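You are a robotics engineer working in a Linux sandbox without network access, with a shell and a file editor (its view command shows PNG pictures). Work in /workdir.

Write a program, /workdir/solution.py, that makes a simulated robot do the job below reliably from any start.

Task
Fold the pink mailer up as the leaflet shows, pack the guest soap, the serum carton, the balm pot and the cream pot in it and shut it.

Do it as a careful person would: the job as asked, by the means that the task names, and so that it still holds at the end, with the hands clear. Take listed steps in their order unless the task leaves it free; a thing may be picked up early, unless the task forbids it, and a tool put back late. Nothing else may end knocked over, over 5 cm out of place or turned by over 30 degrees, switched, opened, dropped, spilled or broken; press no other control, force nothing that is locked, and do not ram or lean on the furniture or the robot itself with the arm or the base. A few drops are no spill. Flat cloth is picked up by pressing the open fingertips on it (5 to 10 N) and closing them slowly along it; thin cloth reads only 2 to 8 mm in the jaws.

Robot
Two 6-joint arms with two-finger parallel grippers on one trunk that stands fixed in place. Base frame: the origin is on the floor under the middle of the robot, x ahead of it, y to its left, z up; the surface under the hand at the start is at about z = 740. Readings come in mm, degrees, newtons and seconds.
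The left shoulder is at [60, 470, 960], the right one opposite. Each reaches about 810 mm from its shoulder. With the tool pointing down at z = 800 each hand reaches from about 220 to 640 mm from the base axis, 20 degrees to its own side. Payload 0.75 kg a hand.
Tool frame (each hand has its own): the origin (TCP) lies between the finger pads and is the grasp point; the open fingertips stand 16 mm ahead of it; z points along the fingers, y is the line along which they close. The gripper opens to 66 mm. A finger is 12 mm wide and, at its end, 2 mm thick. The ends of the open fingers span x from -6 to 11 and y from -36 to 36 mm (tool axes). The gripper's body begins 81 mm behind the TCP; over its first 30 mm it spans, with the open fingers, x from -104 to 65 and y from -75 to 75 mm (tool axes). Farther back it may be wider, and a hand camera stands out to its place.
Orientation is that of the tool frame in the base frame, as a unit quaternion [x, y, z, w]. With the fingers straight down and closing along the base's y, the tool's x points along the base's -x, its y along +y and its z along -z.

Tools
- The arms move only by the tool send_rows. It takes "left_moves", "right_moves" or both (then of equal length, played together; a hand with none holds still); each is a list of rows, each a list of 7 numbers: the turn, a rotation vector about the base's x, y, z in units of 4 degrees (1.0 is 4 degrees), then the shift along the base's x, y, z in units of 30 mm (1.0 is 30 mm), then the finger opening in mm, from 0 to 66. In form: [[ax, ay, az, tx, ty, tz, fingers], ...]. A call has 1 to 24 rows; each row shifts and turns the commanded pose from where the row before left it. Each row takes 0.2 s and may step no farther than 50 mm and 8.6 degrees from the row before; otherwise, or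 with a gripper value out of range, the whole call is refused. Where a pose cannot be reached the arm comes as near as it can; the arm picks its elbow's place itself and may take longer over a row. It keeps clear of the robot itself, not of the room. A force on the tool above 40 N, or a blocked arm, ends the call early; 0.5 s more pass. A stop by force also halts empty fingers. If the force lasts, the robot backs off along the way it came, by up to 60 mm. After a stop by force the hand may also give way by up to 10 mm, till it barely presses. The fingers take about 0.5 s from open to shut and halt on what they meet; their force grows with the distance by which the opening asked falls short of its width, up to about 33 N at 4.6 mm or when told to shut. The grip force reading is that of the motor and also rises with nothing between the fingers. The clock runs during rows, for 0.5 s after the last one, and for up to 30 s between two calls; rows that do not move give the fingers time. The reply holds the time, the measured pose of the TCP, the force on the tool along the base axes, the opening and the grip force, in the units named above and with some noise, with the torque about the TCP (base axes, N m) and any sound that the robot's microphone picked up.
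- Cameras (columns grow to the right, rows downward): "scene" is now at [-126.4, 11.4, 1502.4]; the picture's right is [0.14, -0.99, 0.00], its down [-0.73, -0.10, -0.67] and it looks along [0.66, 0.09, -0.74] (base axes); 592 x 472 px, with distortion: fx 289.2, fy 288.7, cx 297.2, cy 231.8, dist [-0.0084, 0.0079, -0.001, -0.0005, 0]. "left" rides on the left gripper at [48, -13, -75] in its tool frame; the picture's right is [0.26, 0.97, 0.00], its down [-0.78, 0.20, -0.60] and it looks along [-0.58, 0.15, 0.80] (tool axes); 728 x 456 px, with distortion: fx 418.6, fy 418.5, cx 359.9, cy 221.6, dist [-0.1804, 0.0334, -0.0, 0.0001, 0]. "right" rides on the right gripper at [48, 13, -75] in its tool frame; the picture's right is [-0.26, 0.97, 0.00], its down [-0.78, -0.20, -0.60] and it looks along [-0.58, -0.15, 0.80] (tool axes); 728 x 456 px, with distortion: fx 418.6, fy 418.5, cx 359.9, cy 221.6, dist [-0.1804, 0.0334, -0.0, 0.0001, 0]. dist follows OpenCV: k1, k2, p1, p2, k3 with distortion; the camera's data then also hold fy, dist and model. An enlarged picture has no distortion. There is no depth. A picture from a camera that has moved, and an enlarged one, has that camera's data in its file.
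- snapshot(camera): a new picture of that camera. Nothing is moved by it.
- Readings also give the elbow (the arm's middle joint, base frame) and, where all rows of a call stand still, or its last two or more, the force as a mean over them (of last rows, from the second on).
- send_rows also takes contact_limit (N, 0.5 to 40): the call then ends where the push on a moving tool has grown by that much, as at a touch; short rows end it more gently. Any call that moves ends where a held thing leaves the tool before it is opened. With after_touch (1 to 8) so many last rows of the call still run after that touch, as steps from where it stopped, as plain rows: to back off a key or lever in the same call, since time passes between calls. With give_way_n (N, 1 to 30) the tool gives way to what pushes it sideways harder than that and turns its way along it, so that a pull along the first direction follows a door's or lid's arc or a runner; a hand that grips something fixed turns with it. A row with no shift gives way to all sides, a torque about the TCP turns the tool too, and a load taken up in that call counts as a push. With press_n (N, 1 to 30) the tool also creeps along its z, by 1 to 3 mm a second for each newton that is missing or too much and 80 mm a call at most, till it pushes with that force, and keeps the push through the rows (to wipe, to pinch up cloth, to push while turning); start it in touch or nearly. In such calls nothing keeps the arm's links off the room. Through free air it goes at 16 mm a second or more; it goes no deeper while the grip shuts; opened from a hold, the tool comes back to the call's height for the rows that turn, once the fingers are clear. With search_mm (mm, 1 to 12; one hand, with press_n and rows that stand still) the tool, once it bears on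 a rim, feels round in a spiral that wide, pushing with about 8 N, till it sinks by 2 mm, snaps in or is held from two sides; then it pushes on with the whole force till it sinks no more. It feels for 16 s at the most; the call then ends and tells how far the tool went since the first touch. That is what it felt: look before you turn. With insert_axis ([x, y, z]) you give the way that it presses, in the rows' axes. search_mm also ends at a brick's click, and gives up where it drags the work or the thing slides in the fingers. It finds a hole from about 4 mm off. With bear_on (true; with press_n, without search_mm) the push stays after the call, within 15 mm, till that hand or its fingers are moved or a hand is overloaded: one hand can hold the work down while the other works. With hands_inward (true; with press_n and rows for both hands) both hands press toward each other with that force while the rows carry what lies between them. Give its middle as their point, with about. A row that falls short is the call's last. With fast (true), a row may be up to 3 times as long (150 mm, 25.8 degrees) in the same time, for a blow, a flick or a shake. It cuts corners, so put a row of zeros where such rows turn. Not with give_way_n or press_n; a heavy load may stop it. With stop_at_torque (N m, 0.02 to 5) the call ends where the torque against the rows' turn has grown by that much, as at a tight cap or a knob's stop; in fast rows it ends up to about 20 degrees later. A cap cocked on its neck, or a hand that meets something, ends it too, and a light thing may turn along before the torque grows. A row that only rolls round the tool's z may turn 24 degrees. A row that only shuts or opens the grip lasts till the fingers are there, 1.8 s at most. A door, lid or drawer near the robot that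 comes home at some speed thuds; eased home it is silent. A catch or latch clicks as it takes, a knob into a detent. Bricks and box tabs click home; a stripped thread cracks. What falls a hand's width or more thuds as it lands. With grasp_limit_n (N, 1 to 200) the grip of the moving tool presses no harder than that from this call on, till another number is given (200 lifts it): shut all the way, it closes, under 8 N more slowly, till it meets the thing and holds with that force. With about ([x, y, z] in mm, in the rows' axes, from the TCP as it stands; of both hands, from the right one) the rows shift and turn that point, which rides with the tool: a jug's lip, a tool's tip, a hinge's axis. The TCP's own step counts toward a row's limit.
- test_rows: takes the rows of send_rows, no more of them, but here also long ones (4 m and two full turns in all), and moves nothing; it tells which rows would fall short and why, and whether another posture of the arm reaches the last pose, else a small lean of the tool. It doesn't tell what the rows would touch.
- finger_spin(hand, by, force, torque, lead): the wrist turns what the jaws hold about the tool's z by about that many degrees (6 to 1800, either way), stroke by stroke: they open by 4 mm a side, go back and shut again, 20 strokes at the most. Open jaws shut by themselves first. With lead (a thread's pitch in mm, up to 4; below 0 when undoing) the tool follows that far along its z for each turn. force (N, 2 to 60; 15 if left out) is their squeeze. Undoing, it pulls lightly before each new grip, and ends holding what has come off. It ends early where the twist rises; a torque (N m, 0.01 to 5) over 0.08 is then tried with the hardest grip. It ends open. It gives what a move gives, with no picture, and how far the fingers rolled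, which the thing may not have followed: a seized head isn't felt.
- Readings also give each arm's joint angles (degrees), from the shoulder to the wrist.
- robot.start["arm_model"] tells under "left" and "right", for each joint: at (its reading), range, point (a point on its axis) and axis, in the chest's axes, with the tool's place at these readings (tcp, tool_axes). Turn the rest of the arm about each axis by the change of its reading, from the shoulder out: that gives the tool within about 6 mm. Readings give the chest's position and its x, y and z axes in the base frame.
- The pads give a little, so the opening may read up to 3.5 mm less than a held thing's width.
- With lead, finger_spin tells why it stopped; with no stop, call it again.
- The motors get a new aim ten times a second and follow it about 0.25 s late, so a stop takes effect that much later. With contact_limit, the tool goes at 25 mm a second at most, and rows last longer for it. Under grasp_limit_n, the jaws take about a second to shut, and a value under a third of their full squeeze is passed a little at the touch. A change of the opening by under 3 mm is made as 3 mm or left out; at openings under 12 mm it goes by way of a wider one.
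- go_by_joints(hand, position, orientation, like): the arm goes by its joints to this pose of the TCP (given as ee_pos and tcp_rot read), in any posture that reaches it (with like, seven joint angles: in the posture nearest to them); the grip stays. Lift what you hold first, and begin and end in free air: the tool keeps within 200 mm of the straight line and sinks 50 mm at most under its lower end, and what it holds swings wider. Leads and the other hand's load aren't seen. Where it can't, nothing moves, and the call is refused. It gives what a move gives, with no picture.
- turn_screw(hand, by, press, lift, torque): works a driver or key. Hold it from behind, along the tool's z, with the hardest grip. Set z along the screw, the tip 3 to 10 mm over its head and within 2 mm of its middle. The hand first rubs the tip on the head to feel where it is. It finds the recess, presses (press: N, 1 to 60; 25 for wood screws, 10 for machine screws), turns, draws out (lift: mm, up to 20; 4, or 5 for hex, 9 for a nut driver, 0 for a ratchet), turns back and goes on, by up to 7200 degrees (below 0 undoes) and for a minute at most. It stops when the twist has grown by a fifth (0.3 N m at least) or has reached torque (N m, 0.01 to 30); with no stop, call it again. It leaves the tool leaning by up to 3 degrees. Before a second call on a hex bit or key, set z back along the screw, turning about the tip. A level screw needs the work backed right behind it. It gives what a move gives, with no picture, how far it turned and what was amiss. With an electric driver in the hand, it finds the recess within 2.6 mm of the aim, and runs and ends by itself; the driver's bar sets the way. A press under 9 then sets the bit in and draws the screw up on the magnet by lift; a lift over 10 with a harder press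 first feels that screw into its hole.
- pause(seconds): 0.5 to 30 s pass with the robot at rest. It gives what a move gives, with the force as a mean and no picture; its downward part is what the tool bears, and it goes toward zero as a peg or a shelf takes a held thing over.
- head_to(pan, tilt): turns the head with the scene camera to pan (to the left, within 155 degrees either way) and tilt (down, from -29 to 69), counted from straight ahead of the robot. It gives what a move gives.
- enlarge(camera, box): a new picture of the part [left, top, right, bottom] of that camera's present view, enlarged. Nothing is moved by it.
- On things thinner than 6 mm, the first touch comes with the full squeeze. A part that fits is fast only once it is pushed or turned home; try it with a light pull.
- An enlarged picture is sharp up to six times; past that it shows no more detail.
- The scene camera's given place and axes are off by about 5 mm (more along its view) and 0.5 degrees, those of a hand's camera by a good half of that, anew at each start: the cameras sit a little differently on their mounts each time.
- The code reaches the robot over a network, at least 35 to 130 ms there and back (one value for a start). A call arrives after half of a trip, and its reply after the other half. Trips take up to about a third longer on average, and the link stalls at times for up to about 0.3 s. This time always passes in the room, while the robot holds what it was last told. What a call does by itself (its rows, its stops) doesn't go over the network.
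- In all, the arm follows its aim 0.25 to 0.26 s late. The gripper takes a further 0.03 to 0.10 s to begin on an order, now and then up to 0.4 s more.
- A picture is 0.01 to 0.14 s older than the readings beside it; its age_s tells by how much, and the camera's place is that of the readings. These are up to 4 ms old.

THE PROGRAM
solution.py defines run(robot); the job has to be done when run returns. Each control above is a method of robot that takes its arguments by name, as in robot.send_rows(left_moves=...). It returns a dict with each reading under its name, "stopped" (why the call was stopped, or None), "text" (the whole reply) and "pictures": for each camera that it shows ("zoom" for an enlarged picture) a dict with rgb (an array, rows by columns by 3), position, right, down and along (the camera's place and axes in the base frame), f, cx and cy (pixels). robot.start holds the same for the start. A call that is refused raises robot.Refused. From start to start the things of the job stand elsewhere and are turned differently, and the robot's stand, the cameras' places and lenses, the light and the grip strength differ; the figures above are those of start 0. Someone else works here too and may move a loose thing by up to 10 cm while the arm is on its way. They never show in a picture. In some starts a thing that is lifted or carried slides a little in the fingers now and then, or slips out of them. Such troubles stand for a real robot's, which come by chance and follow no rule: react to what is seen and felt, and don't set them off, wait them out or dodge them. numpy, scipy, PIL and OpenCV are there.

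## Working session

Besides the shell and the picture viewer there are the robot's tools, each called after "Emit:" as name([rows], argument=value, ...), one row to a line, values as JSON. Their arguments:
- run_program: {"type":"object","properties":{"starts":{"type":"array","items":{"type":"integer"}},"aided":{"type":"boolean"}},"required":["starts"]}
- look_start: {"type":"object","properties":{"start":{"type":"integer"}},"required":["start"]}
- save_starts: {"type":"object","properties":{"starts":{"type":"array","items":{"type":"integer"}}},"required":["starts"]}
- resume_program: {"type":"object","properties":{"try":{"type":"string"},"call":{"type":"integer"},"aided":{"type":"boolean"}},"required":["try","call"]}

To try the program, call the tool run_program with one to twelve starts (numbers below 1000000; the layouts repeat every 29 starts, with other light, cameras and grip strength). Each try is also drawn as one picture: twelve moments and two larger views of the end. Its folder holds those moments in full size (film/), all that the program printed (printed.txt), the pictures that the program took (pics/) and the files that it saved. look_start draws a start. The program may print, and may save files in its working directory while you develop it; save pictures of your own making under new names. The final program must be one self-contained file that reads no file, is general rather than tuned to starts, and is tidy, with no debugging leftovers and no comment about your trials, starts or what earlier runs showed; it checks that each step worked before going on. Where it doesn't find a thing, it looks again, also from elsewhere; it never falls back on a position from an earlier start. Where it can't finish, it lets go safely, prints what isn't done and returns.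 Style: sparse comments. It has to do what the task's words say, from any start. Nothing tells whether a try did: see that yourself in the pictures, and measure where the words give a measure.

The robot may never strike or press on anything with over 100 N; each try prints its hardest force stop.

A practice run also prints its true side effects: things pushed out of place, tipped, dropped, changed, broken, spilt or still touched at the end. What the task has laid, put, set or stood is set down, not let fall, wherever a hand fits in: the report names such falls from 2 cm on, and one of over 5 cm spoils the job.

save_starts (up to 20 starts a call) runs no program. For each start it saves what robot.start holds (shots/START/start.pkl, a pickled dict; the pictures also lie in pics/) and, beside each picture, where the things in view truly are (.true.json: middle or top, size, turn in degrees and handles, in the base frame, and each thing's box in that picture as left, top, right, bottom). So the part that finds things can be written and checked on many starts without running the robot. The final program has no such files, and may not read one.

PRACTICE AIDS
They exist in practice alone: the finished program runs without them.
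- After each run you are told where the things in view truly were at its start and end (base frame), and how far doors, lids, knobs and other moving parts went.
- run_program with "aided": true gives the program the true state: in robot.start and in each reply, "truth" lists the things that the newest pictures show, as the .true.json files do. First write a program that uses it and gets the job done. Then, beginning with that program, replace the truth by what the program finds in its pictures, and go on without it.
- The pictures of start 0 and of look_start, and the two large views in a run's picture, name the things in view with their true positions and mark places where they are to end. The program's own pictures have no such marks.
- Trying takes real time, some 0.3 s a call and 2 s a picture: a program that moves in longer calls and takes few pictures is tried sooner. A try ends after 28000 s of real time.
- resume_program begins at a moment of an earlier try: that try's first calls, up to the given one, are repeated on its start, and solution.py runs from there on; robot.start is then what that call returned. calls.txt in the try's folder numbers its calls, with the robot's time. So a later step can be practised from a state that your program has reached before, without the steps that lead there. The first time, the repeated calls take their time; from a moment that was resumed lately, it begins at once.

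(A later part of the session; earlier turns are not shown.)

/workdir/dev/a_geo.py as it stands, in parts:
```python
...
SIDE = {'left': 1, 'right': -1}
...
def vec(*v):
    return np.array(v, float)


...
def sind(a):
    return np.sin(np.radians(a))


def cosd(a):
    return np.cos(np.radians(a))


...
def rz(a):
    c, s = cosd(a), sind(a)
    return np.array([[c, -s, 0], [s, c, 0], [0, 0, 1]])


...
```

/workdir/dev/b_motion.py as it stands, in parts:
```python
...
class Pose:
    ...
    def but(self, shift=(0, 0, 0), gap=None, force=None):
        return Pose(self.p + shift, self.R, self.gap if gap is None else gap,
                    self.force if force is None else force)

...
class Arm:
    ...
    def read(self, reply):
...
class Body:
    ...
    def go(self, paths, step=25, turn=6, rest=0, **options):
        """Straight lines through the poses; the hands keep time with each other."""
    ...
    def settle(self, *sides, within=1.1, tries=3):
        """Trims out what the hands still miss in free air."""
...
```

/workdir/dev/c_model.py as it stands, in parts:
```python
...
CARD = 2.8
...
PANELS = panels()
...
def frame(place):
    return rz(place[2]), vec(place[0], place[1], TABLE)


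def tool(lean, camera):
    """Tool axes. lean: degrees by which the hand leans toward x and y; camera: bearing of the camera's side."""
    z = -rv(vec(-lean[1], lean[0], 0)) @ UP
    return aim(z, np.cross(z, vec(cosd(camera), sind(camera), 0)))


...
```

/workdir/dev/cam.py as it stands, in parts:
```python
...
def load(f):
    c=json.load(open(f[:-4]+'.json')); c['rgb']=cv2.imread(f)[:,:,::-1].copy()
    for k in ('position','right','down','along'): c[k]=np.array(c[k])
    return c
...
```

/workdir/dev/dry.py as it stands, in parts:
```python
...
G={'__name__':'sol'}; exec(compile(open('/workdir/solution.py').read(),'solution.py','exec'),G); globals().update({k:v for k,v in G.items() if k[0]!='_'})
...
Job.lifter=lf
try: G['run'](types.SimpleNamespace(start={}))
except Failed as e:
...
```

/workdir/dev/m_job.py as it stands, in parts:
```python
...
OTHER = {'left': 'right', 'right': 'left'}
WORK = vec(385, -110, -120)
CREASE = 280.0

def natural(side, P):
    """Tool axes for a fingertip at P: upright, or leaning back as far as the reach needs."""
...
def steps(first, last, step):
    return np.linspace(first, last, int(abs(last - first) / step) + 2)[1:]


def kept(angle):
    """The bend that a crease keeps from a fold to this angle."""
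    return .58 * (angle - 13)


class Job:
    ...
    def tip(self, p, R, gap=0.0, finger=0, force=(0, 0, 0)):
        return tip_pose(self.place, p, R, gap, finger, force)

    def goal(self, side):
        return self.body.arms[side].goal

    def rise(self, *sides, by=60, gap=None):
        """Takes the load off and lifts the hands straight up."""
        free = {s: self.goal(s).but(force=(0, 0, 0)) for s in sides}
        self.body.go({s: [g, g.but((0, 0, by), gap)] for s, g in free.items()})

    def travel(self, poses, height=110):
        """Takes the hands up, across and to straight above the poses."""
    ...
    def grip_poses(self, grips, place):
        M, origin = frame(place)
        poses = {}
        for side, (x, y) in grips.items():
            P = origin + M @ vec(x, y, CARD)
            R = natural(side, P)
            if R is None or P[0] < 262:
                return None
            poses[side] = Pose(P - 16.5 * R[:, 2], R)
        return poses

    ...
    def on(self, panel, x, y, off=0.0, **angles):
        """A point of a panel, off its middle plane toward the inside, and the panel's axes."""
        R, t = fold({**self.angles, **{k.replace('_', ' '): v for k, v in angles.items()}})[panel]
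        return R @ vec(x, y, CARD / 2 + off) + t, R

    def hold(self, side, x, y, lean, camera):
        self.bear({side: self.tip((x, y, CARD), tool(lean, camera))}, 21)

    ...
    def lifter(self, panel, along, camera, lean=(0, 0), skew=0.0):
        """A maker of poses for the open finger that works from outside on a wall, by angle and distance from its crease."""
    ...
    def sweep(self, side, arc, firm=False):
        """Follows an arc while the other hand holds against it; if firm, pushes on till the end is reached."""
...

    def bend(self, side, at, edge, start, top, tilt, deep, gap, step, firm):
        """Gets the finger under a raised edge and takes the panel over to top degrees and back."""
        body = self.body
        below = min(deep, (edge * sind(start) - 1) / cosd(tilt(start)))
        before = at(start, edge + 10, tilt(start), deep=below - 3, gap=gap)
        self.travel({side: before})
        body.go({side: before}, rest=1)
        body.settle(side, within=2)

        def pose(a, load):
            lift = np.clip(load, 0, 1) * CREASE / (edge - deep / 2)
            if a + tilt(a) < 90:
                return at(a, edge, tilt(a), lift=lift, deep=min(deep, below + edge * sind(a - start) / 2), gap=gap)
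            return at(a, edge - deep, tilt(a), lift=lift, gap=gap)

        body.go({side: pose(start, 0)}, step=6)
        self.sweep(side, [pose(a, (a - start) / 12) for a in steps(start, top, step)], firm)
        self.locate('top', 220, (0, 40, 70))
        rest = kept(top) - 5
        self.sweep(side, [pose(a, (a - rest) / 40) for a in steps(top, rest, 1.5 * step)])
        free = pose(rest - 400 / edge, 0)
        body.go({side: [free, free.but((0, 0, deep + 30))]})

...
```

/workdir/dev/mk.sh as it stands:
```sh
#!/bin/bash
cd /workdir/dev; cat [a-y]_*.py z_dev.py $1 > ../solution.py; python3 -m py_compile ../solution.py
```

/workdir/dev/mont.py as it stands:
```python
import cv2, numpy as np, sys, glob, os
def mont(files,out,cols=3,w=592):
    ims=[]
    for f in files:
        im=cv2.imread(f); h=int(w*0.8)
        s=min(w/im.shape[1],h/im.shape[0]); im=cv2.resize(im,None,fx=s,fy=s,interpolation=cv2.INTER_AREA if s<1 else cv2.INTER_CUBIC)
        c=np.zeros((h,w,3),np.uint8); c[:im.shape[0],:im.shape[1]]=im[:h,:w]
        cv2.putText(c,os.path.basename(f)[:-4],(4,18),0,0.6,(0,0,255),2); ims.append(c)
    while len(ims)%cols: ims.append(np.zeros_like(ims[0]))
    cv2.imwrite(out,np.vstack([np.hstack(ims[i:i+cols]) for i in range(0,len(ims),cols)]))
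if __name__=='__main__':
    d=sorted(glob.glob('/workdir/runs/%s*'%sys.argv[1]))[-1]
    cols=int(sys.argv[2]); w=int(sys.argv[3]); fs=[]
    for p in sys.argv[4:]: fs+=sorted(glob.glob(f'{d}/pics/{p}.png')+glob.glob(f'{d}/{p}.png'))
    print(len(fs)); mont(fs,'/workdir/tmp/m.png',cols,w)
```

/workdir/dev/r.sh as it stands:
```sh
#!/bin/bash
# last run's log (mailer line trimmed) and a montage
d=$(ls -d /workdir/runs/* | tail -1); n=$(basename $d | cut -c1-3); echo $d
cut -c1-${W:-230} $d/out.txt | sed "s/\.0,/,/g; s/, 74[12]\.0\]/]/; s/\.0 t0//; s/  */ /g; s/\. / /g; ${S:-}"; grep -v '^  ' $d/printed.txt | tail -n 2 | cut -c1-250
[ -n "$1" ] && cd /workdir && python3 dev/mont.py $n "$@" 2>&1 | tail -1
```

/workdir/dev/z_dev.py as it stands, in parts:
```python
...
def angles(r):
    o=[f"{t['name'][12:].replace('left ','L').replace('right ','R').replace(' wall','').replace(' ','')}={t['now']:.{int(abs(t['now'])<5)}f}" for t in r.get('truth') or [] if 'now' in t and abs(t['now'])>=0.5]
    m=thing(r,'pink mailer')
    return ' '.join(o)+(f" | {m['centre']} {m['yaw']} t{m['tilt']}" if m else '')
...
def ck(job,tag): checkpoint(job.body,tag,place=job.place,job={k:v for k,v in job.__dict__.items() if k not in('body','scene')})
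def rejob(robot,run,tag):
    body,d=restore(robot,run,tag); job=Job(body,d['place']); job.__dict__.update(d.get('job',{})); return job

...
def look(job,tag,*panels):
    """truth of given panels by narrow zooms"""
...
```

View /workdir/runs/042_start24/film.png

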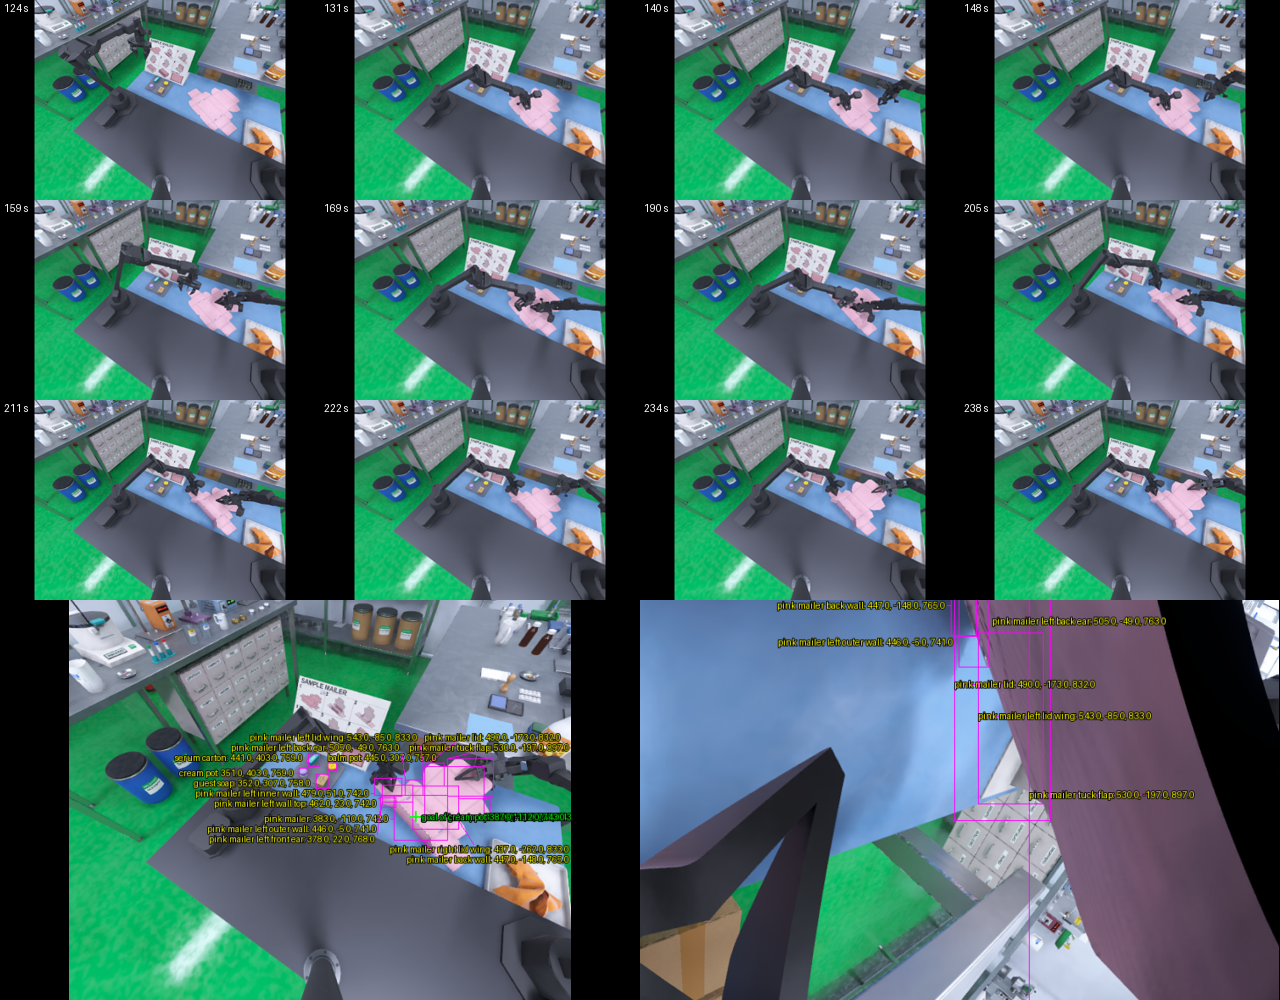

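```bash
cd /workdir/dev; python3 - <<'E'
s=open('m_job.py').read()
s=s[:s.index("    def bend(")]+'''    def scoop(self, side, at, edge, start, top, tilt, deep, gap, step):
        """Gets the finger under a raised edge; gives the poses that take the panel on to top degrees."""
        below = min(deep, (edge * sind(start) - 1) / cosd(tilt(start)))
        before = at(start, edge + 10, tilt(start), deep=below - 3, gap=gap)
        self.travel({side: before})
        self.body.go({side: before}, rest=1)
        self.body.settle(side, within=2)

        def pose(a, load):
            lift = np.clip(load, 0, 1) * CREASE / (edge - deep / 2)
            if a + tilt(a) < 90:
                return at(a, edge, tilt(a), lift=lift, deep=min(deep, below + edge * sind(a - start) / 2), gap=gap)
            return at(a, edge - deep, tilt(a), lift=lift, gap=gap)

        self.body.go({side: pose(start, 0)}, step=6)
        return [pose(a, (a - start) / 12) for a in steps(start, top, step)]

    def fold_front(self, top):
        at = self.lifter('front', -36, 0)
        self.sweep('left', self.scoop('left', at, 57.8, self.angles['front'], top, lambda a: 25, 18, 32, 8), True)
        rest = kept(top) - 8
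        self.sweep('left', [at(a, 40, 25, lift=min(7, (a - rest) / 6), gap=32) for a in steps(top, rest, 12)])
        self.rise('left')

    def fold_back(self, top):
        """Takes the wall over by the tuck, then slides down the lid and presses on the wall itself."""
        start = self.angles['back'] + .7 * self.angles['lid']
        self.sweep('right', self.scoop('right', self.lifter('back', -10, 0, (24, 0)), 219, start, 130,
                                       lambda a: np.interp(a, (0, 40, 100, 130), (16, 30, 35, 55)), 24, 50, 6))
        self.locate('130', 220, (0, 40, 70))
        slide = []
        for r in steps(195, 48, 14):
            at = self.lifter('back', np.interp(r, (48, 195), (-45, -10)), 0, (np.interp(r, (48, 195), (8, 24)), 0))
            slide.append(at(130, r, np.interp(r, (48, 160), (22, 55)), lift=CREASE / r,
                            gap=np.interp(r, (110, 170), (0, 50))))
        self.sweep('right', slide)
        self.locate('slid', 220, (0, 40, 70))
        self.sweep('right', [at(a, 48, 22, lift=np.interp(a, (138, 160), (6, 14)), gap=0) for a in steps(130, top, 5)], True)
        self.locate('top', 220, (0, 40, 70))
        self.sweep('right', [at(a, 48, np.interp(a, (80, 130), (42, 22)), lift=np.interp(a, (85, 140), (0, 6)), gap=0)
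                             for a in steps(top, 80, 8)])
        self.body.go({'right': self.goal('right').but(frame(self.place)[0] @ vec(30, 35, 10))})
'''
open('m_job.py','w').write(s)
E
cat > e13.py <<'E'
DRY={'ff':{'front':9},'front':{'front':87,'left front ear':-34,'right front ear':-34},'b1':{'back':64,'lid':4},'b2':{'back':87,'lid':0}}
def run(robot):
    job=rejob(robot,'041','front'); body=job.body; L=job.locate; A=job.angles
    job.hold('left',-142,-15,(-36,-10),190); look(job,'held','back','lid')
    job.fold_back(157); look(job,'b2','back','lid','front','left back ear'); ck(job,'b2')
E
./mk.sh e13.py; python3 dry.py -w
```

```text
held | lslack=15#2
130 | rW=22 rslack=6#2 lslack=15#2
slid | rslack=21#2 lslack=15#2
top | rslack=21#2 lslack=15#2
b2 | rW=24 rslack=7#2 r.rail/lid=0#[-45,,59,,50][87, 87] r.rail/tuck=1#[-30,,83,,54][87, 80] lslack=15#2
end | 
```

```bash
cd /workdir/dev; python3 - <<'E'
s=open('m_job.py').read()
s=s.replace("""[at(a, 48, np.interp(a, (80, 130), (42, 22)), lift=np.interp(a, (85, 140), (0, 6)), gap=0)
""","""[at(a, 48, np.interp(a, (80, 130), (38, 22)), lift=np.interp(a, (85, 140), (0, 6)),
                                gap=np.interp(a, (100, 150), (50, 0)), finger=-1)
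""").replace("vec(30, 35, 10)","vec(45, 30, 15)")
open('m_job.py','w').write(s)
E
./mk.sh e13.py; python3 dry.py -w | tail -n 2
```

```text
b2 | rW=19 rslack=4#2 r.rail/lid=1#[-45,,86,,33][87, 80] r.rail/tuck=7#[-45,,86,,33][87, 80] lslack=15#2
end | 
```

Emit:
resume_program(try="041_start24", call=117, aided=true)

```text
start 24: the program ran to its end; ended at 238 s after 25 calls; force stops 0; side effects: gift box left side is still touched; picture: runs/043_start24/film.png
truly, at the start (base frame, mm): pink mailer middle [257.0, -28.0, 741.0], turned -62.0 degrees; guest soap middle [352.0, 307.0, 758.0], turned 2.0 degrees; pink mailer inside top [261.0, -26.0, 743.0], turned -62.0 degrees; serum carton middle [441.0, 403.0, 759.0], turned -7.0 degrees; balm pot middle [445.0, 307.0, 757.0], turned 8.0 degrees; cream pot middle [351.0, 403.0, 759.0], turned -14.0 degrees; pink mailer back wall middle [333.0, 13.0, 741.0], turned to -0.0 degrees (shut 90.0, open 0.0); pink mailer left back ear middle [277.0, 113.0, 741.0], turned to 0.0 degrees (shut 90.0, open 0.0); pink mailer left outer wall middle [199.0, 80.0, 741.0], turned to -0.0 degrees (shut 90.0, open 0.0); pink mailer lid middle [406.0, 53.0, 741.0], turned to -0.0 degrees (shut 90.0, open 0.0); pink mailer front wall middle [183.0, -69.0, 741.0], turned to 0.0 degrees (shut 90.0, open 0.0); pink mailer left lid wing middle [358.0, 144.0, 741.0], turned to 0.0 degrees (shut 90.0, open 0.0); pink mailer right back ear middle [386.0, -89.0, 741.0], turned to 0.0 degrees (shut 90.0, open 0.0); pink mailer right outer wall middle [316.0, -136.0, 741.0], turned to -0.0 degrees (shut 90.0, open 0.0); pink mailer right lid wing middle [456.0, -38.0, 741.0], turned to 0.0 degrees (shut 90.0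, open 0.0); pink mailer right wall top middle [331.0, -164.0, 741.0], turned to 0.0 degrees (shut 90.0, open 0.0)
truly, at the end (base frame, mm): pink mailer middle [378.0, -110.0, 742.0], turned -123.0 degrees; guest soap middle [352.0, 307.0, 758.0], turned 2.0 degrees; pink mailer inside top [381.0, -112.0, 743.0], turned -123.0 degrees; serum carton middle [441.0, 403.0, 759.0], turned -7.0 degrees; balm pot middle [445.0, 307.0, 757.0], turned 8.0 degrees; cream pot middle [351.0, 403.0, 759.0], turned -14.0 degrees; pink mailer left wall top middle [463.0, 20.0, 741.0], turned to 0.4 degrees (shut 90.0, open 0.0); pink mailer left outer wall middle [445.0, -7.0, 741.0], turned to -0.1 degrees (shut 90.0, open 0.0); pink mailer left inner wall middle [480.0, 46.0, 742.0], turned to 0.0 degrees (shut 90.0, open 0.0); pink mailer left front ear middle [377.0, 23.0, 767.0], turned to -34.0 degrees (shut 90.0, open 0.0); pink mailer back wall middle [426.0, -142.0, 771.0], turned to 87.0 degrees (shut 90.0, open 0.0); pink mailer left back ear middle [496.0, -53.0, 769.0], turned to -22.3 degrees (shut 90.0, open 0.0); pink mailer lid middle [429.0, -144.0, 854.0], turned to 0.6 degrees (shut 90.0, open 0.0); pink mailer left lid wing middle [486.0, -58.0, 855.0], turned to -0.0 degrees (shut 90.0, open 0.0); pink mailer right back ear middle [372.0, -241.0, 769.0], turned to -22.3 degrees (shut 90.0, open 0.0); pink mailer right lid wing middle [373.0, -230.0, 855.0], turned to -0.0 degrees (shut 90.0, open 0.0)
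truly, parts that move: pink mailer back wall turns from 90 (shut) to 0 (open) degrees: -0 at the start, -0 to 153.9 on the way, 87 at the end; pink mailer left back ear turns from 90 (shut) to 0 (open) degrees: 0 at the start, -44.4 to 0.1 on the way, -22.3 at the end; pink mailer left outer wall turns from 90 (shut) to 0 (open) degrees: -0 at the start, -0.1 to 0.1 on the way, -0.1 at the end; pink mailer lid turns from 90 (shut) to 0 (open) degrees: -0 at the start, -2.2 to 9.2 on the way, 0.6 at the end; pink mailer front wall turns from 90 (shut) to 0 (open) degrees: 0 at the start, 0 to 87.3 on the way, 83.7 at the end; pink mailer left lid wing turns from 90 (shut) to 0 (open) degrees: 0 at the start, 0 to 0.1 on the way, -0 at the end; pink mailer right back ear turns from 90 (shut) to 0 (open) degrees: 0 at the start, -22.3 to 0 on the way, -22.3 at the end; pink mailer right outer wall turns from 90 (shut) to 0 (open) degrees: -0 at the start, -0 to 0.2 on the way, 0.2 at the end
```

```bash
cd /workdir; dev/r.sh 3 480 'v/*'
```

```text
/workdir/runs/043_start24
124 held Lfrontear=-34 front=87 back=3.5 Rfrontear=-34 | [385, -113] -121 l: miss[-1 1.4 -0.3] F[ 3 4 18.] g0 r: miss[-0.6 3 0 ] F[ 1 -1 -2.] g0
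 {'back': 3.5, 'lid': -0.5}
132 130 tuckflap=2.9 Lfrontear=-34 lid=9 Rlidwing=0.8 front=87 | [384, -112] -121 l: miss[-1.1 0.9 -0.3] F[ 0 0 18.] g0 r: miss[ 1.7 -1.6 -2.3] F[-1 2 1.] g50
134 slid Lbackear=-7 back=141 lid=6 Lfrontear=-34 front=87 tuckflap=1.1 | [384, -112] -121 l: miss[-1.4 1.1 -0.3] F[ 1 -4 15.] g0 r: miss[ -3.5 -20.3 4.9] F[ 6 -1 12.] g0
138 top back=154 lid=-2.2 Lbackear=-44 Lfrontear=-34 front=86 tuckflap=1.1 | [384, -112] -121 l: miss[-1.2 1.4 -0.3] F[ 1 -3 17.] g0 r: miss[ -3.7 -12.8 10.1] F[-1 8 28.] g0
141 b2 Lfrontear=-34 back=87 Lbackear=-22 lid=0.6 Rbackear=-22 | [378, -110] -123 l: miss[-0 0.4 -0.4] F[ 1 2 21.] g0 r: miss[-0.3 1.5 -1.1] F[-4 3 -1.] g50
 {'back': 87, 'lid': 0.6, 'front': 86.3, 'left back ear': -22.3}
== checkpoint b2 call 142
5
```

View /workdir/tmp/m.png

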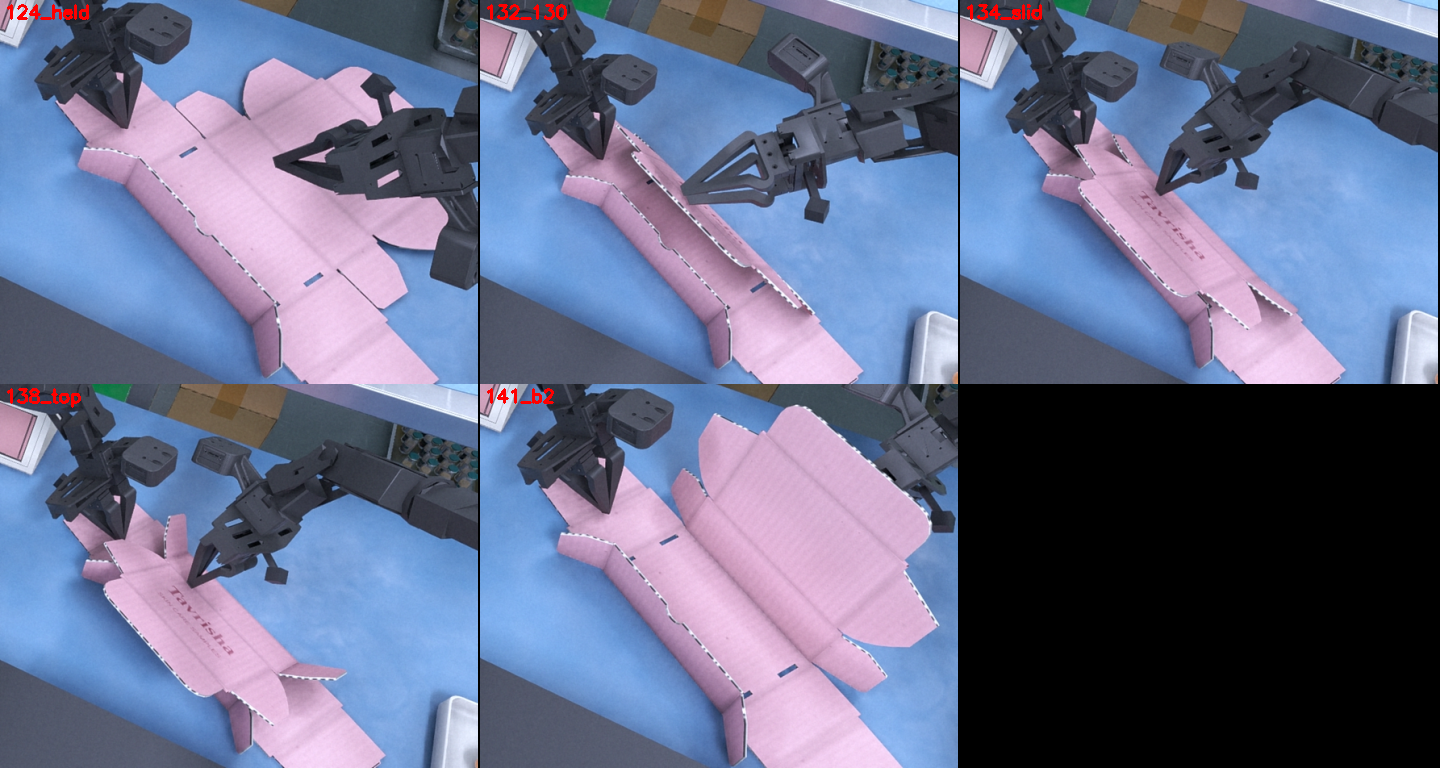

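```bash
cd /workdir/dev
python3 - <<'E'
import json,glob,numpy as np
d=json.load(open('/workdir/shots/0/pics/000_scene.true.json')) if glob.glob('/workdir/shots/0/pics/000_scene.true.json') else None
print(glob.glob('/workdir/shots/0/*')+glob.glob('/workdir/shots/0/pics/*'))
T=d if isinstance(d,list) else d.get('things',d)
for t in T:
    if 'pink' not in t['name']: print(t)
E
sed -n 1,40p t3.py | cut -c1-200
```

```text
['/workdir/shots/0/start.pkl', '/workdir/shots/0/pics', '/workdir/shots/0/pics/000_scene.png', '/workdir/shots/0/pics/000_left.json', '/workdir/shots/0/pics/000_left.png', '/workdir/shots/0/pics/000_scene.json', '/workdir/shots/0/pics/000_scene.true.json', '/workdir/shots/0/pics/000_right.true.json', '/workdir/shots/0/pics/000_right.png', '/workdir/shots/0/pics/000_left.true.json', '/workdir/shots/0/pics/000_right.json']
{'name': 'guest soap', 'centre': [237.0, 336.0, 758.0], 'size': [58.0, 38.0, 20.0], 'yaw': -89.0, 'tilt': 0, 'foot_top_z': [748.0, 768.0], 'box': [186, 292, 212, 309]}
{'name': 'serum carton', 'centre': [330.0, 244.0, 759.0], 'size': [62.0, 22.0, 22.0], 'yaw': -98.0, 'tilt': 0, 'foot_top_z': [748.0, 770.0], 'box': [228, 269, 251, 283]}
{'name': 'balm pot', 'centre': [234.0, 243.0, 757.0], 'size': [40.0, 40.0, 18.0], 'yaw': -83.0, 'tilt': 0, 'foot_top_z': [748.0, 766.0], 'box': [223, 298, 238, 313]}
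{'name': 'cream pot', 'centre': [333.0, 334.0, 759.0], 'size': [38.0, 38.0, 22.0], 'yaw': -105.0, 'tilt': 0, 'foot_top_z': [748.0, 770.0], 'box': [204, 265, 218, 279]}
{'name': 'sample board', 'centre': [282.0, 289.0, 744.0], 'size': [180.0, 200.0, 8.0], 'yaw': -93.0, 'tilt': 0, 'foot_top_z': [740.0, 748.0], 'box': [182, 260, 259, 315]}
{'name': 'mailer leaflet', 'centre': [586.0, 305.0, 873.0], 'size': [420.0, 193.0, 265.0], 'yaw': -83.0, 'tilt': 0, 'foot_top_z': [740.0, 1005.0], 'box': [172, 147, 301, 239]}
from off import *
import json,cam
C=vec(385,-110,-120); ims=[]
for s in range(29):
    c=cam.load(glob.glob(f'/workdir/shots/{s}/pics/*scene.png')[0])
    xs=np.arange(520,-600,-4.); ys=np.arange(820,120,-4.)
    im=cam.ortho(c,vec(0,0,740),np.array([[0,1,0],[1,0,0],[0,0,1.]]),xs,ys)[:,:,::-1].copy()
    for p in PANELS.values():
        P=C[:2]+np.array(p[3])@rz(C[2])[:2,:2].T
        cv2.polylines(im,[np.c_[(520-P[:,1])/4,(820-P[:,0])/4].round().astype(np.int32)],True,(0,0,255),1)
    cv2.putText(im,str(s),(3,14),0,.5,(0,255,255),2); ims.append(im)
ims.append(ims[0]*0)
cv2.imwrite('/workdir/tmp/a.png',np.vstack([np.hstack(ims[i:i+5]) for i in range(0,30,5)]))
```

```bash
cd /workdir/dev; cat > t4.py <<'E'
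from off import *
import json
B=[];Lf=[]
for s in range(29):
    T={}
    for f in glob.glob(f'/workdir/shots/{s}/pics/*.true.json'):
        d=json.load(open(f)); T.update({t['name']:t for t in (d if isinstance(d,list) else d['things'])})
    def poly(t): return np.array(t['centre'][:2])+(np.array([[1,1],[1,-1],[-1,-1],[-1,1]])*np.array(t['size'][:2])/2)@rz(t['yaw'])[:2,:2].T
    if 'sample board' in T: B.append((s,poly(T['sample board']).astype(np.float32)))
    if 'mailer leaflet' in T: Lf.append((s,poly(T['mailer leaflet']).astype(np.float32)))
print(len(B),len(Lf), sorted(round(p[:,1].min()) for s,p in B)[:12], sorted(round(p[:,1].min()) for s,p in Lf)[:12])
pts=np.array([(-x,y) for x in (150,217) for y in (-54,0,54)]+[(-235,0),(-142,-95),(-142,100)])
for C in ((350,-110,-90),(350,-130,-90),(350,-150,-90),(360,-110,-100),(360,-130,-100),(350,-90,-90),(385,-110,-120)):
    P=C[:2]+pts@rz(C[2])[:2,:2].T
    print(C,[[(s,round(d)) for s,d in sorted(((s,min(-cv2.pointPolygonTest(p,tuple(map(float,q)),True) for q in P)) for s,p in X),key=lambda a:a[1])[:4]] for X in (B,Lf)])
E
python3 t4.py
```

```text
16 7 [117, 124, 135, 137, 150, 187, 194, 198, 202, 218, 221, 243] [65, 65, 74, 85, 85, 145, 151]
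(350, -110, -90) [[(10, 10), (25, 14), (26, 28), (6, 43)], [(13, 70), (4, 71), (0, 84), (7, 99)]]
(350, -130, -90) [[(10, 30), (25, 32), (26, 48), (6, 63)], [(13, 86), (4, 88), (0, 98), (7, 110)]]
(350, -150, -90) [[(10, 50), (25, 51), (26, 65), (6, 83)], [(13, 93), (4, 106), (0, 113), (7, 123)]]
(360, -110, -100) [[(10, 6), (26, 14), (25, 24), (6, 28)], [(13, 45), (4, 62), (0, 63), (7, 72)]]
(360, -130, -100) [[(10, 17), (26, 34), (25, 44), (6, 48)], [(13, 46), (0, 66), (4, 77), (7, 90)]]
(350, -90, -90) [[(10, 2), (25, 7), (26, 9), (6, 23)], [(4, 55), (13, 56), (0, 74), (7, 91)]]
(385, -110, -120) [[(10, 14), (26, 28), (20, 44), (25, 53)], [(13, -7), (0, 12), (6, 19), (18, 19)]]
```

```bash
cd /workdir/dev; python3 - <<'E'
s=open('m_job.py').read()
s=s.replace("CREASE = 280.0","""SQUARE = vec(360, -135, -90)
CREASE = 280.0
FINGERS = np.array([(u * (5.5 + .325 * d), v * np.interp(d, (0, 16, 36, 51, 66), (2, 7.5, 17, 23, 26)), -d)
                    for d in range(0, 67, 2) for u in (-1, 1) for v in (-1, 1)])""")
s=s.replace("""        for side, (x, y) in grips.items():
            P = origin + M @ vec(x, y, CARD)
            R = natural(side, P)
""","""        for side, (x, y, *axes) in grips.items():
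            P = origin + M @ vec(x, y, CARD)
            R = M @ axes[0] if axes else natural(side, P)
""")
s+='''
    def against(self, panel, x, y, R, force, **angles):
        """The pose of the shut fingers, with their tip over x, y of a panel, that pushes on its outside."""
        P, A = self.on(panel, x, y, -CARD / 2, **angles)
        outline = np.array(PANELS[panel][3], np.float32)
        ahead = max(w for u, v, w in FINGERS @ R.T @ A if cv2.pointPolygonTest(outline, (x + u, y + v), False) >= 0)
        return self.tip(P - ahead * A[:, 2], R, force=force * A[:, 2])

    def fold_ear(self, side, wall, top):
        name, k, start = '%s %s ear' % (side, wall), SIDE[side], self.angles['%s %s ear' % (side, wall)]

        def pose(a, load):
            if wall == 'front':
                r, y, lean = 33, -96, (-k * np.interp(a, (90, 160), (0, 15)), np.interp(a, (0, 60), (0, -8)))
            else:
                r, y = 34, 90
                lean = (-k * np.interp(a, (20, 90, 160), (45, 40, 22)), np.interp(a, (20, 90), (0, -26)))
            load = np.clip(load, 0, 1)
            give = {wall: self.angles[wall] + 5 * load * cosd(a)}
            return self.against(name, -k * (90 + r), y, tool(lean, 90 - 90 * k), load * 90 / r, **give, **{name: a})

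        first = pose(start - 18, 0)
        away = first.but(-60 * first.R[:, 2])
        self.travel({side: away})
        self.body.go({side: [away, first]}, rest=1)
        self.sweep(side, [pose(a, (a - start) / 15) for a in steps(start - 18, top, 11)], True)
        self.locate('top', 130, (-k * 70, 0, 40))
        self.sweep(side, [pose(a, (a - 85) / 50) for a in steps(top, 72, 14)])
        self.body.go({side: self.goal(side).but(-60 * self.goal(side).R[:, 2])})
'''
open('m_job.py','w').write(s)
s=open('dry.py').read()
s=s.replace("try: G['run']","""_ag=Job.against
def ag(self,panel,x,y,R,force,*a,**k):
    p=_ag(self,panel,x,y,R,force,*a,**k); JOB[:]=[self]
    if force>0: p.fold={n:v for n,v in k.items() if n in PANELS}
    return p
Job.against=ag
try: G['run']""")
open('dry.py','w').write(s)
E
cat > e14.py <<'E'
DRY={'le':{'left front ear':90,'left back ear':90,'front':85,'back':87},'re':{'right front ear':90,'right back ear':90}}
def run(robot):
    job=rejob(robot,'043','b2'); body=job.body; L=job.locate; A=job.angles
    job.rise('left'); body.go({'right':job.goal('right').but(frame(job.place)[0]@vec(170,10,20))})
    job.slide({'left':(-128,-5,tool((-10,-16),90)),'right':(128,-5,tool((10,-16),90))},SQUARE); look(job,'turned','front','back'); ck(job,'square')
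    for side,k in SIDE.items():
        job.hold(OTHER[side],k*50,0,(k*25,-13),90); L('held')
        for wall in('back','front'): job.fold_ear(side,wall,163); look(job,side[0]+'e',side+' '+wall+' ear',wall)
        job.rise(OTHER[side],by=90); ck(job,side+'ears')
E
./mk.sh e14.py; python3 dry.py -w
```

```text
turned | lslack=5#6 rslack=17#2 rq5=8 rplate=0
FAILED the right arm cannot reach [ 356. -192.  808.] | rslack=3#6 rq5=19
['run:894', 'hold:676', 'bear:623', 'go:260', 'play:12', 'row:191']
end | 
```

```bash
cd /workdir && ls dev && wc -l dev/*.py
```

```text
a_geo.py
b_motion.py
c_model.py
cam.py
d_vis.py
dry.py
e10.py
e11.py
e12.py
e13.py
e14.py
e8.py
e9.py
e_cal.py
m_job.py
mk.sh
mont.py
o.sh
off.py
old
plot.py
r.sh
t1.py
t2.py
t3.py
t4.py
z_dev.py
  132 dev/a_geo.py
  163 dev/b_motion.py
   66 dev/c_model.py
   18 dev/cam.py
  125 dev/d_vis.py
   57 dev/dry.py
    2 dev/e10.py
    9 dev/e11.py
   10 dev/e12.py
    5 dev/e13.py
    9 dev/e14.py
   25 dev/e8.py
   31 dev/e9.py
   78 dev/e_cal.py
  232 dev/m_job.py
   15 dev/mont.py
   52 dev/off.py
   17 dev/plot.py
   16 dev/t1.py
   15 dev/t2.py
   13 dev/t3.py
   15 dev/t4.py
   91 dev/z_dev.py
 1196 total
```

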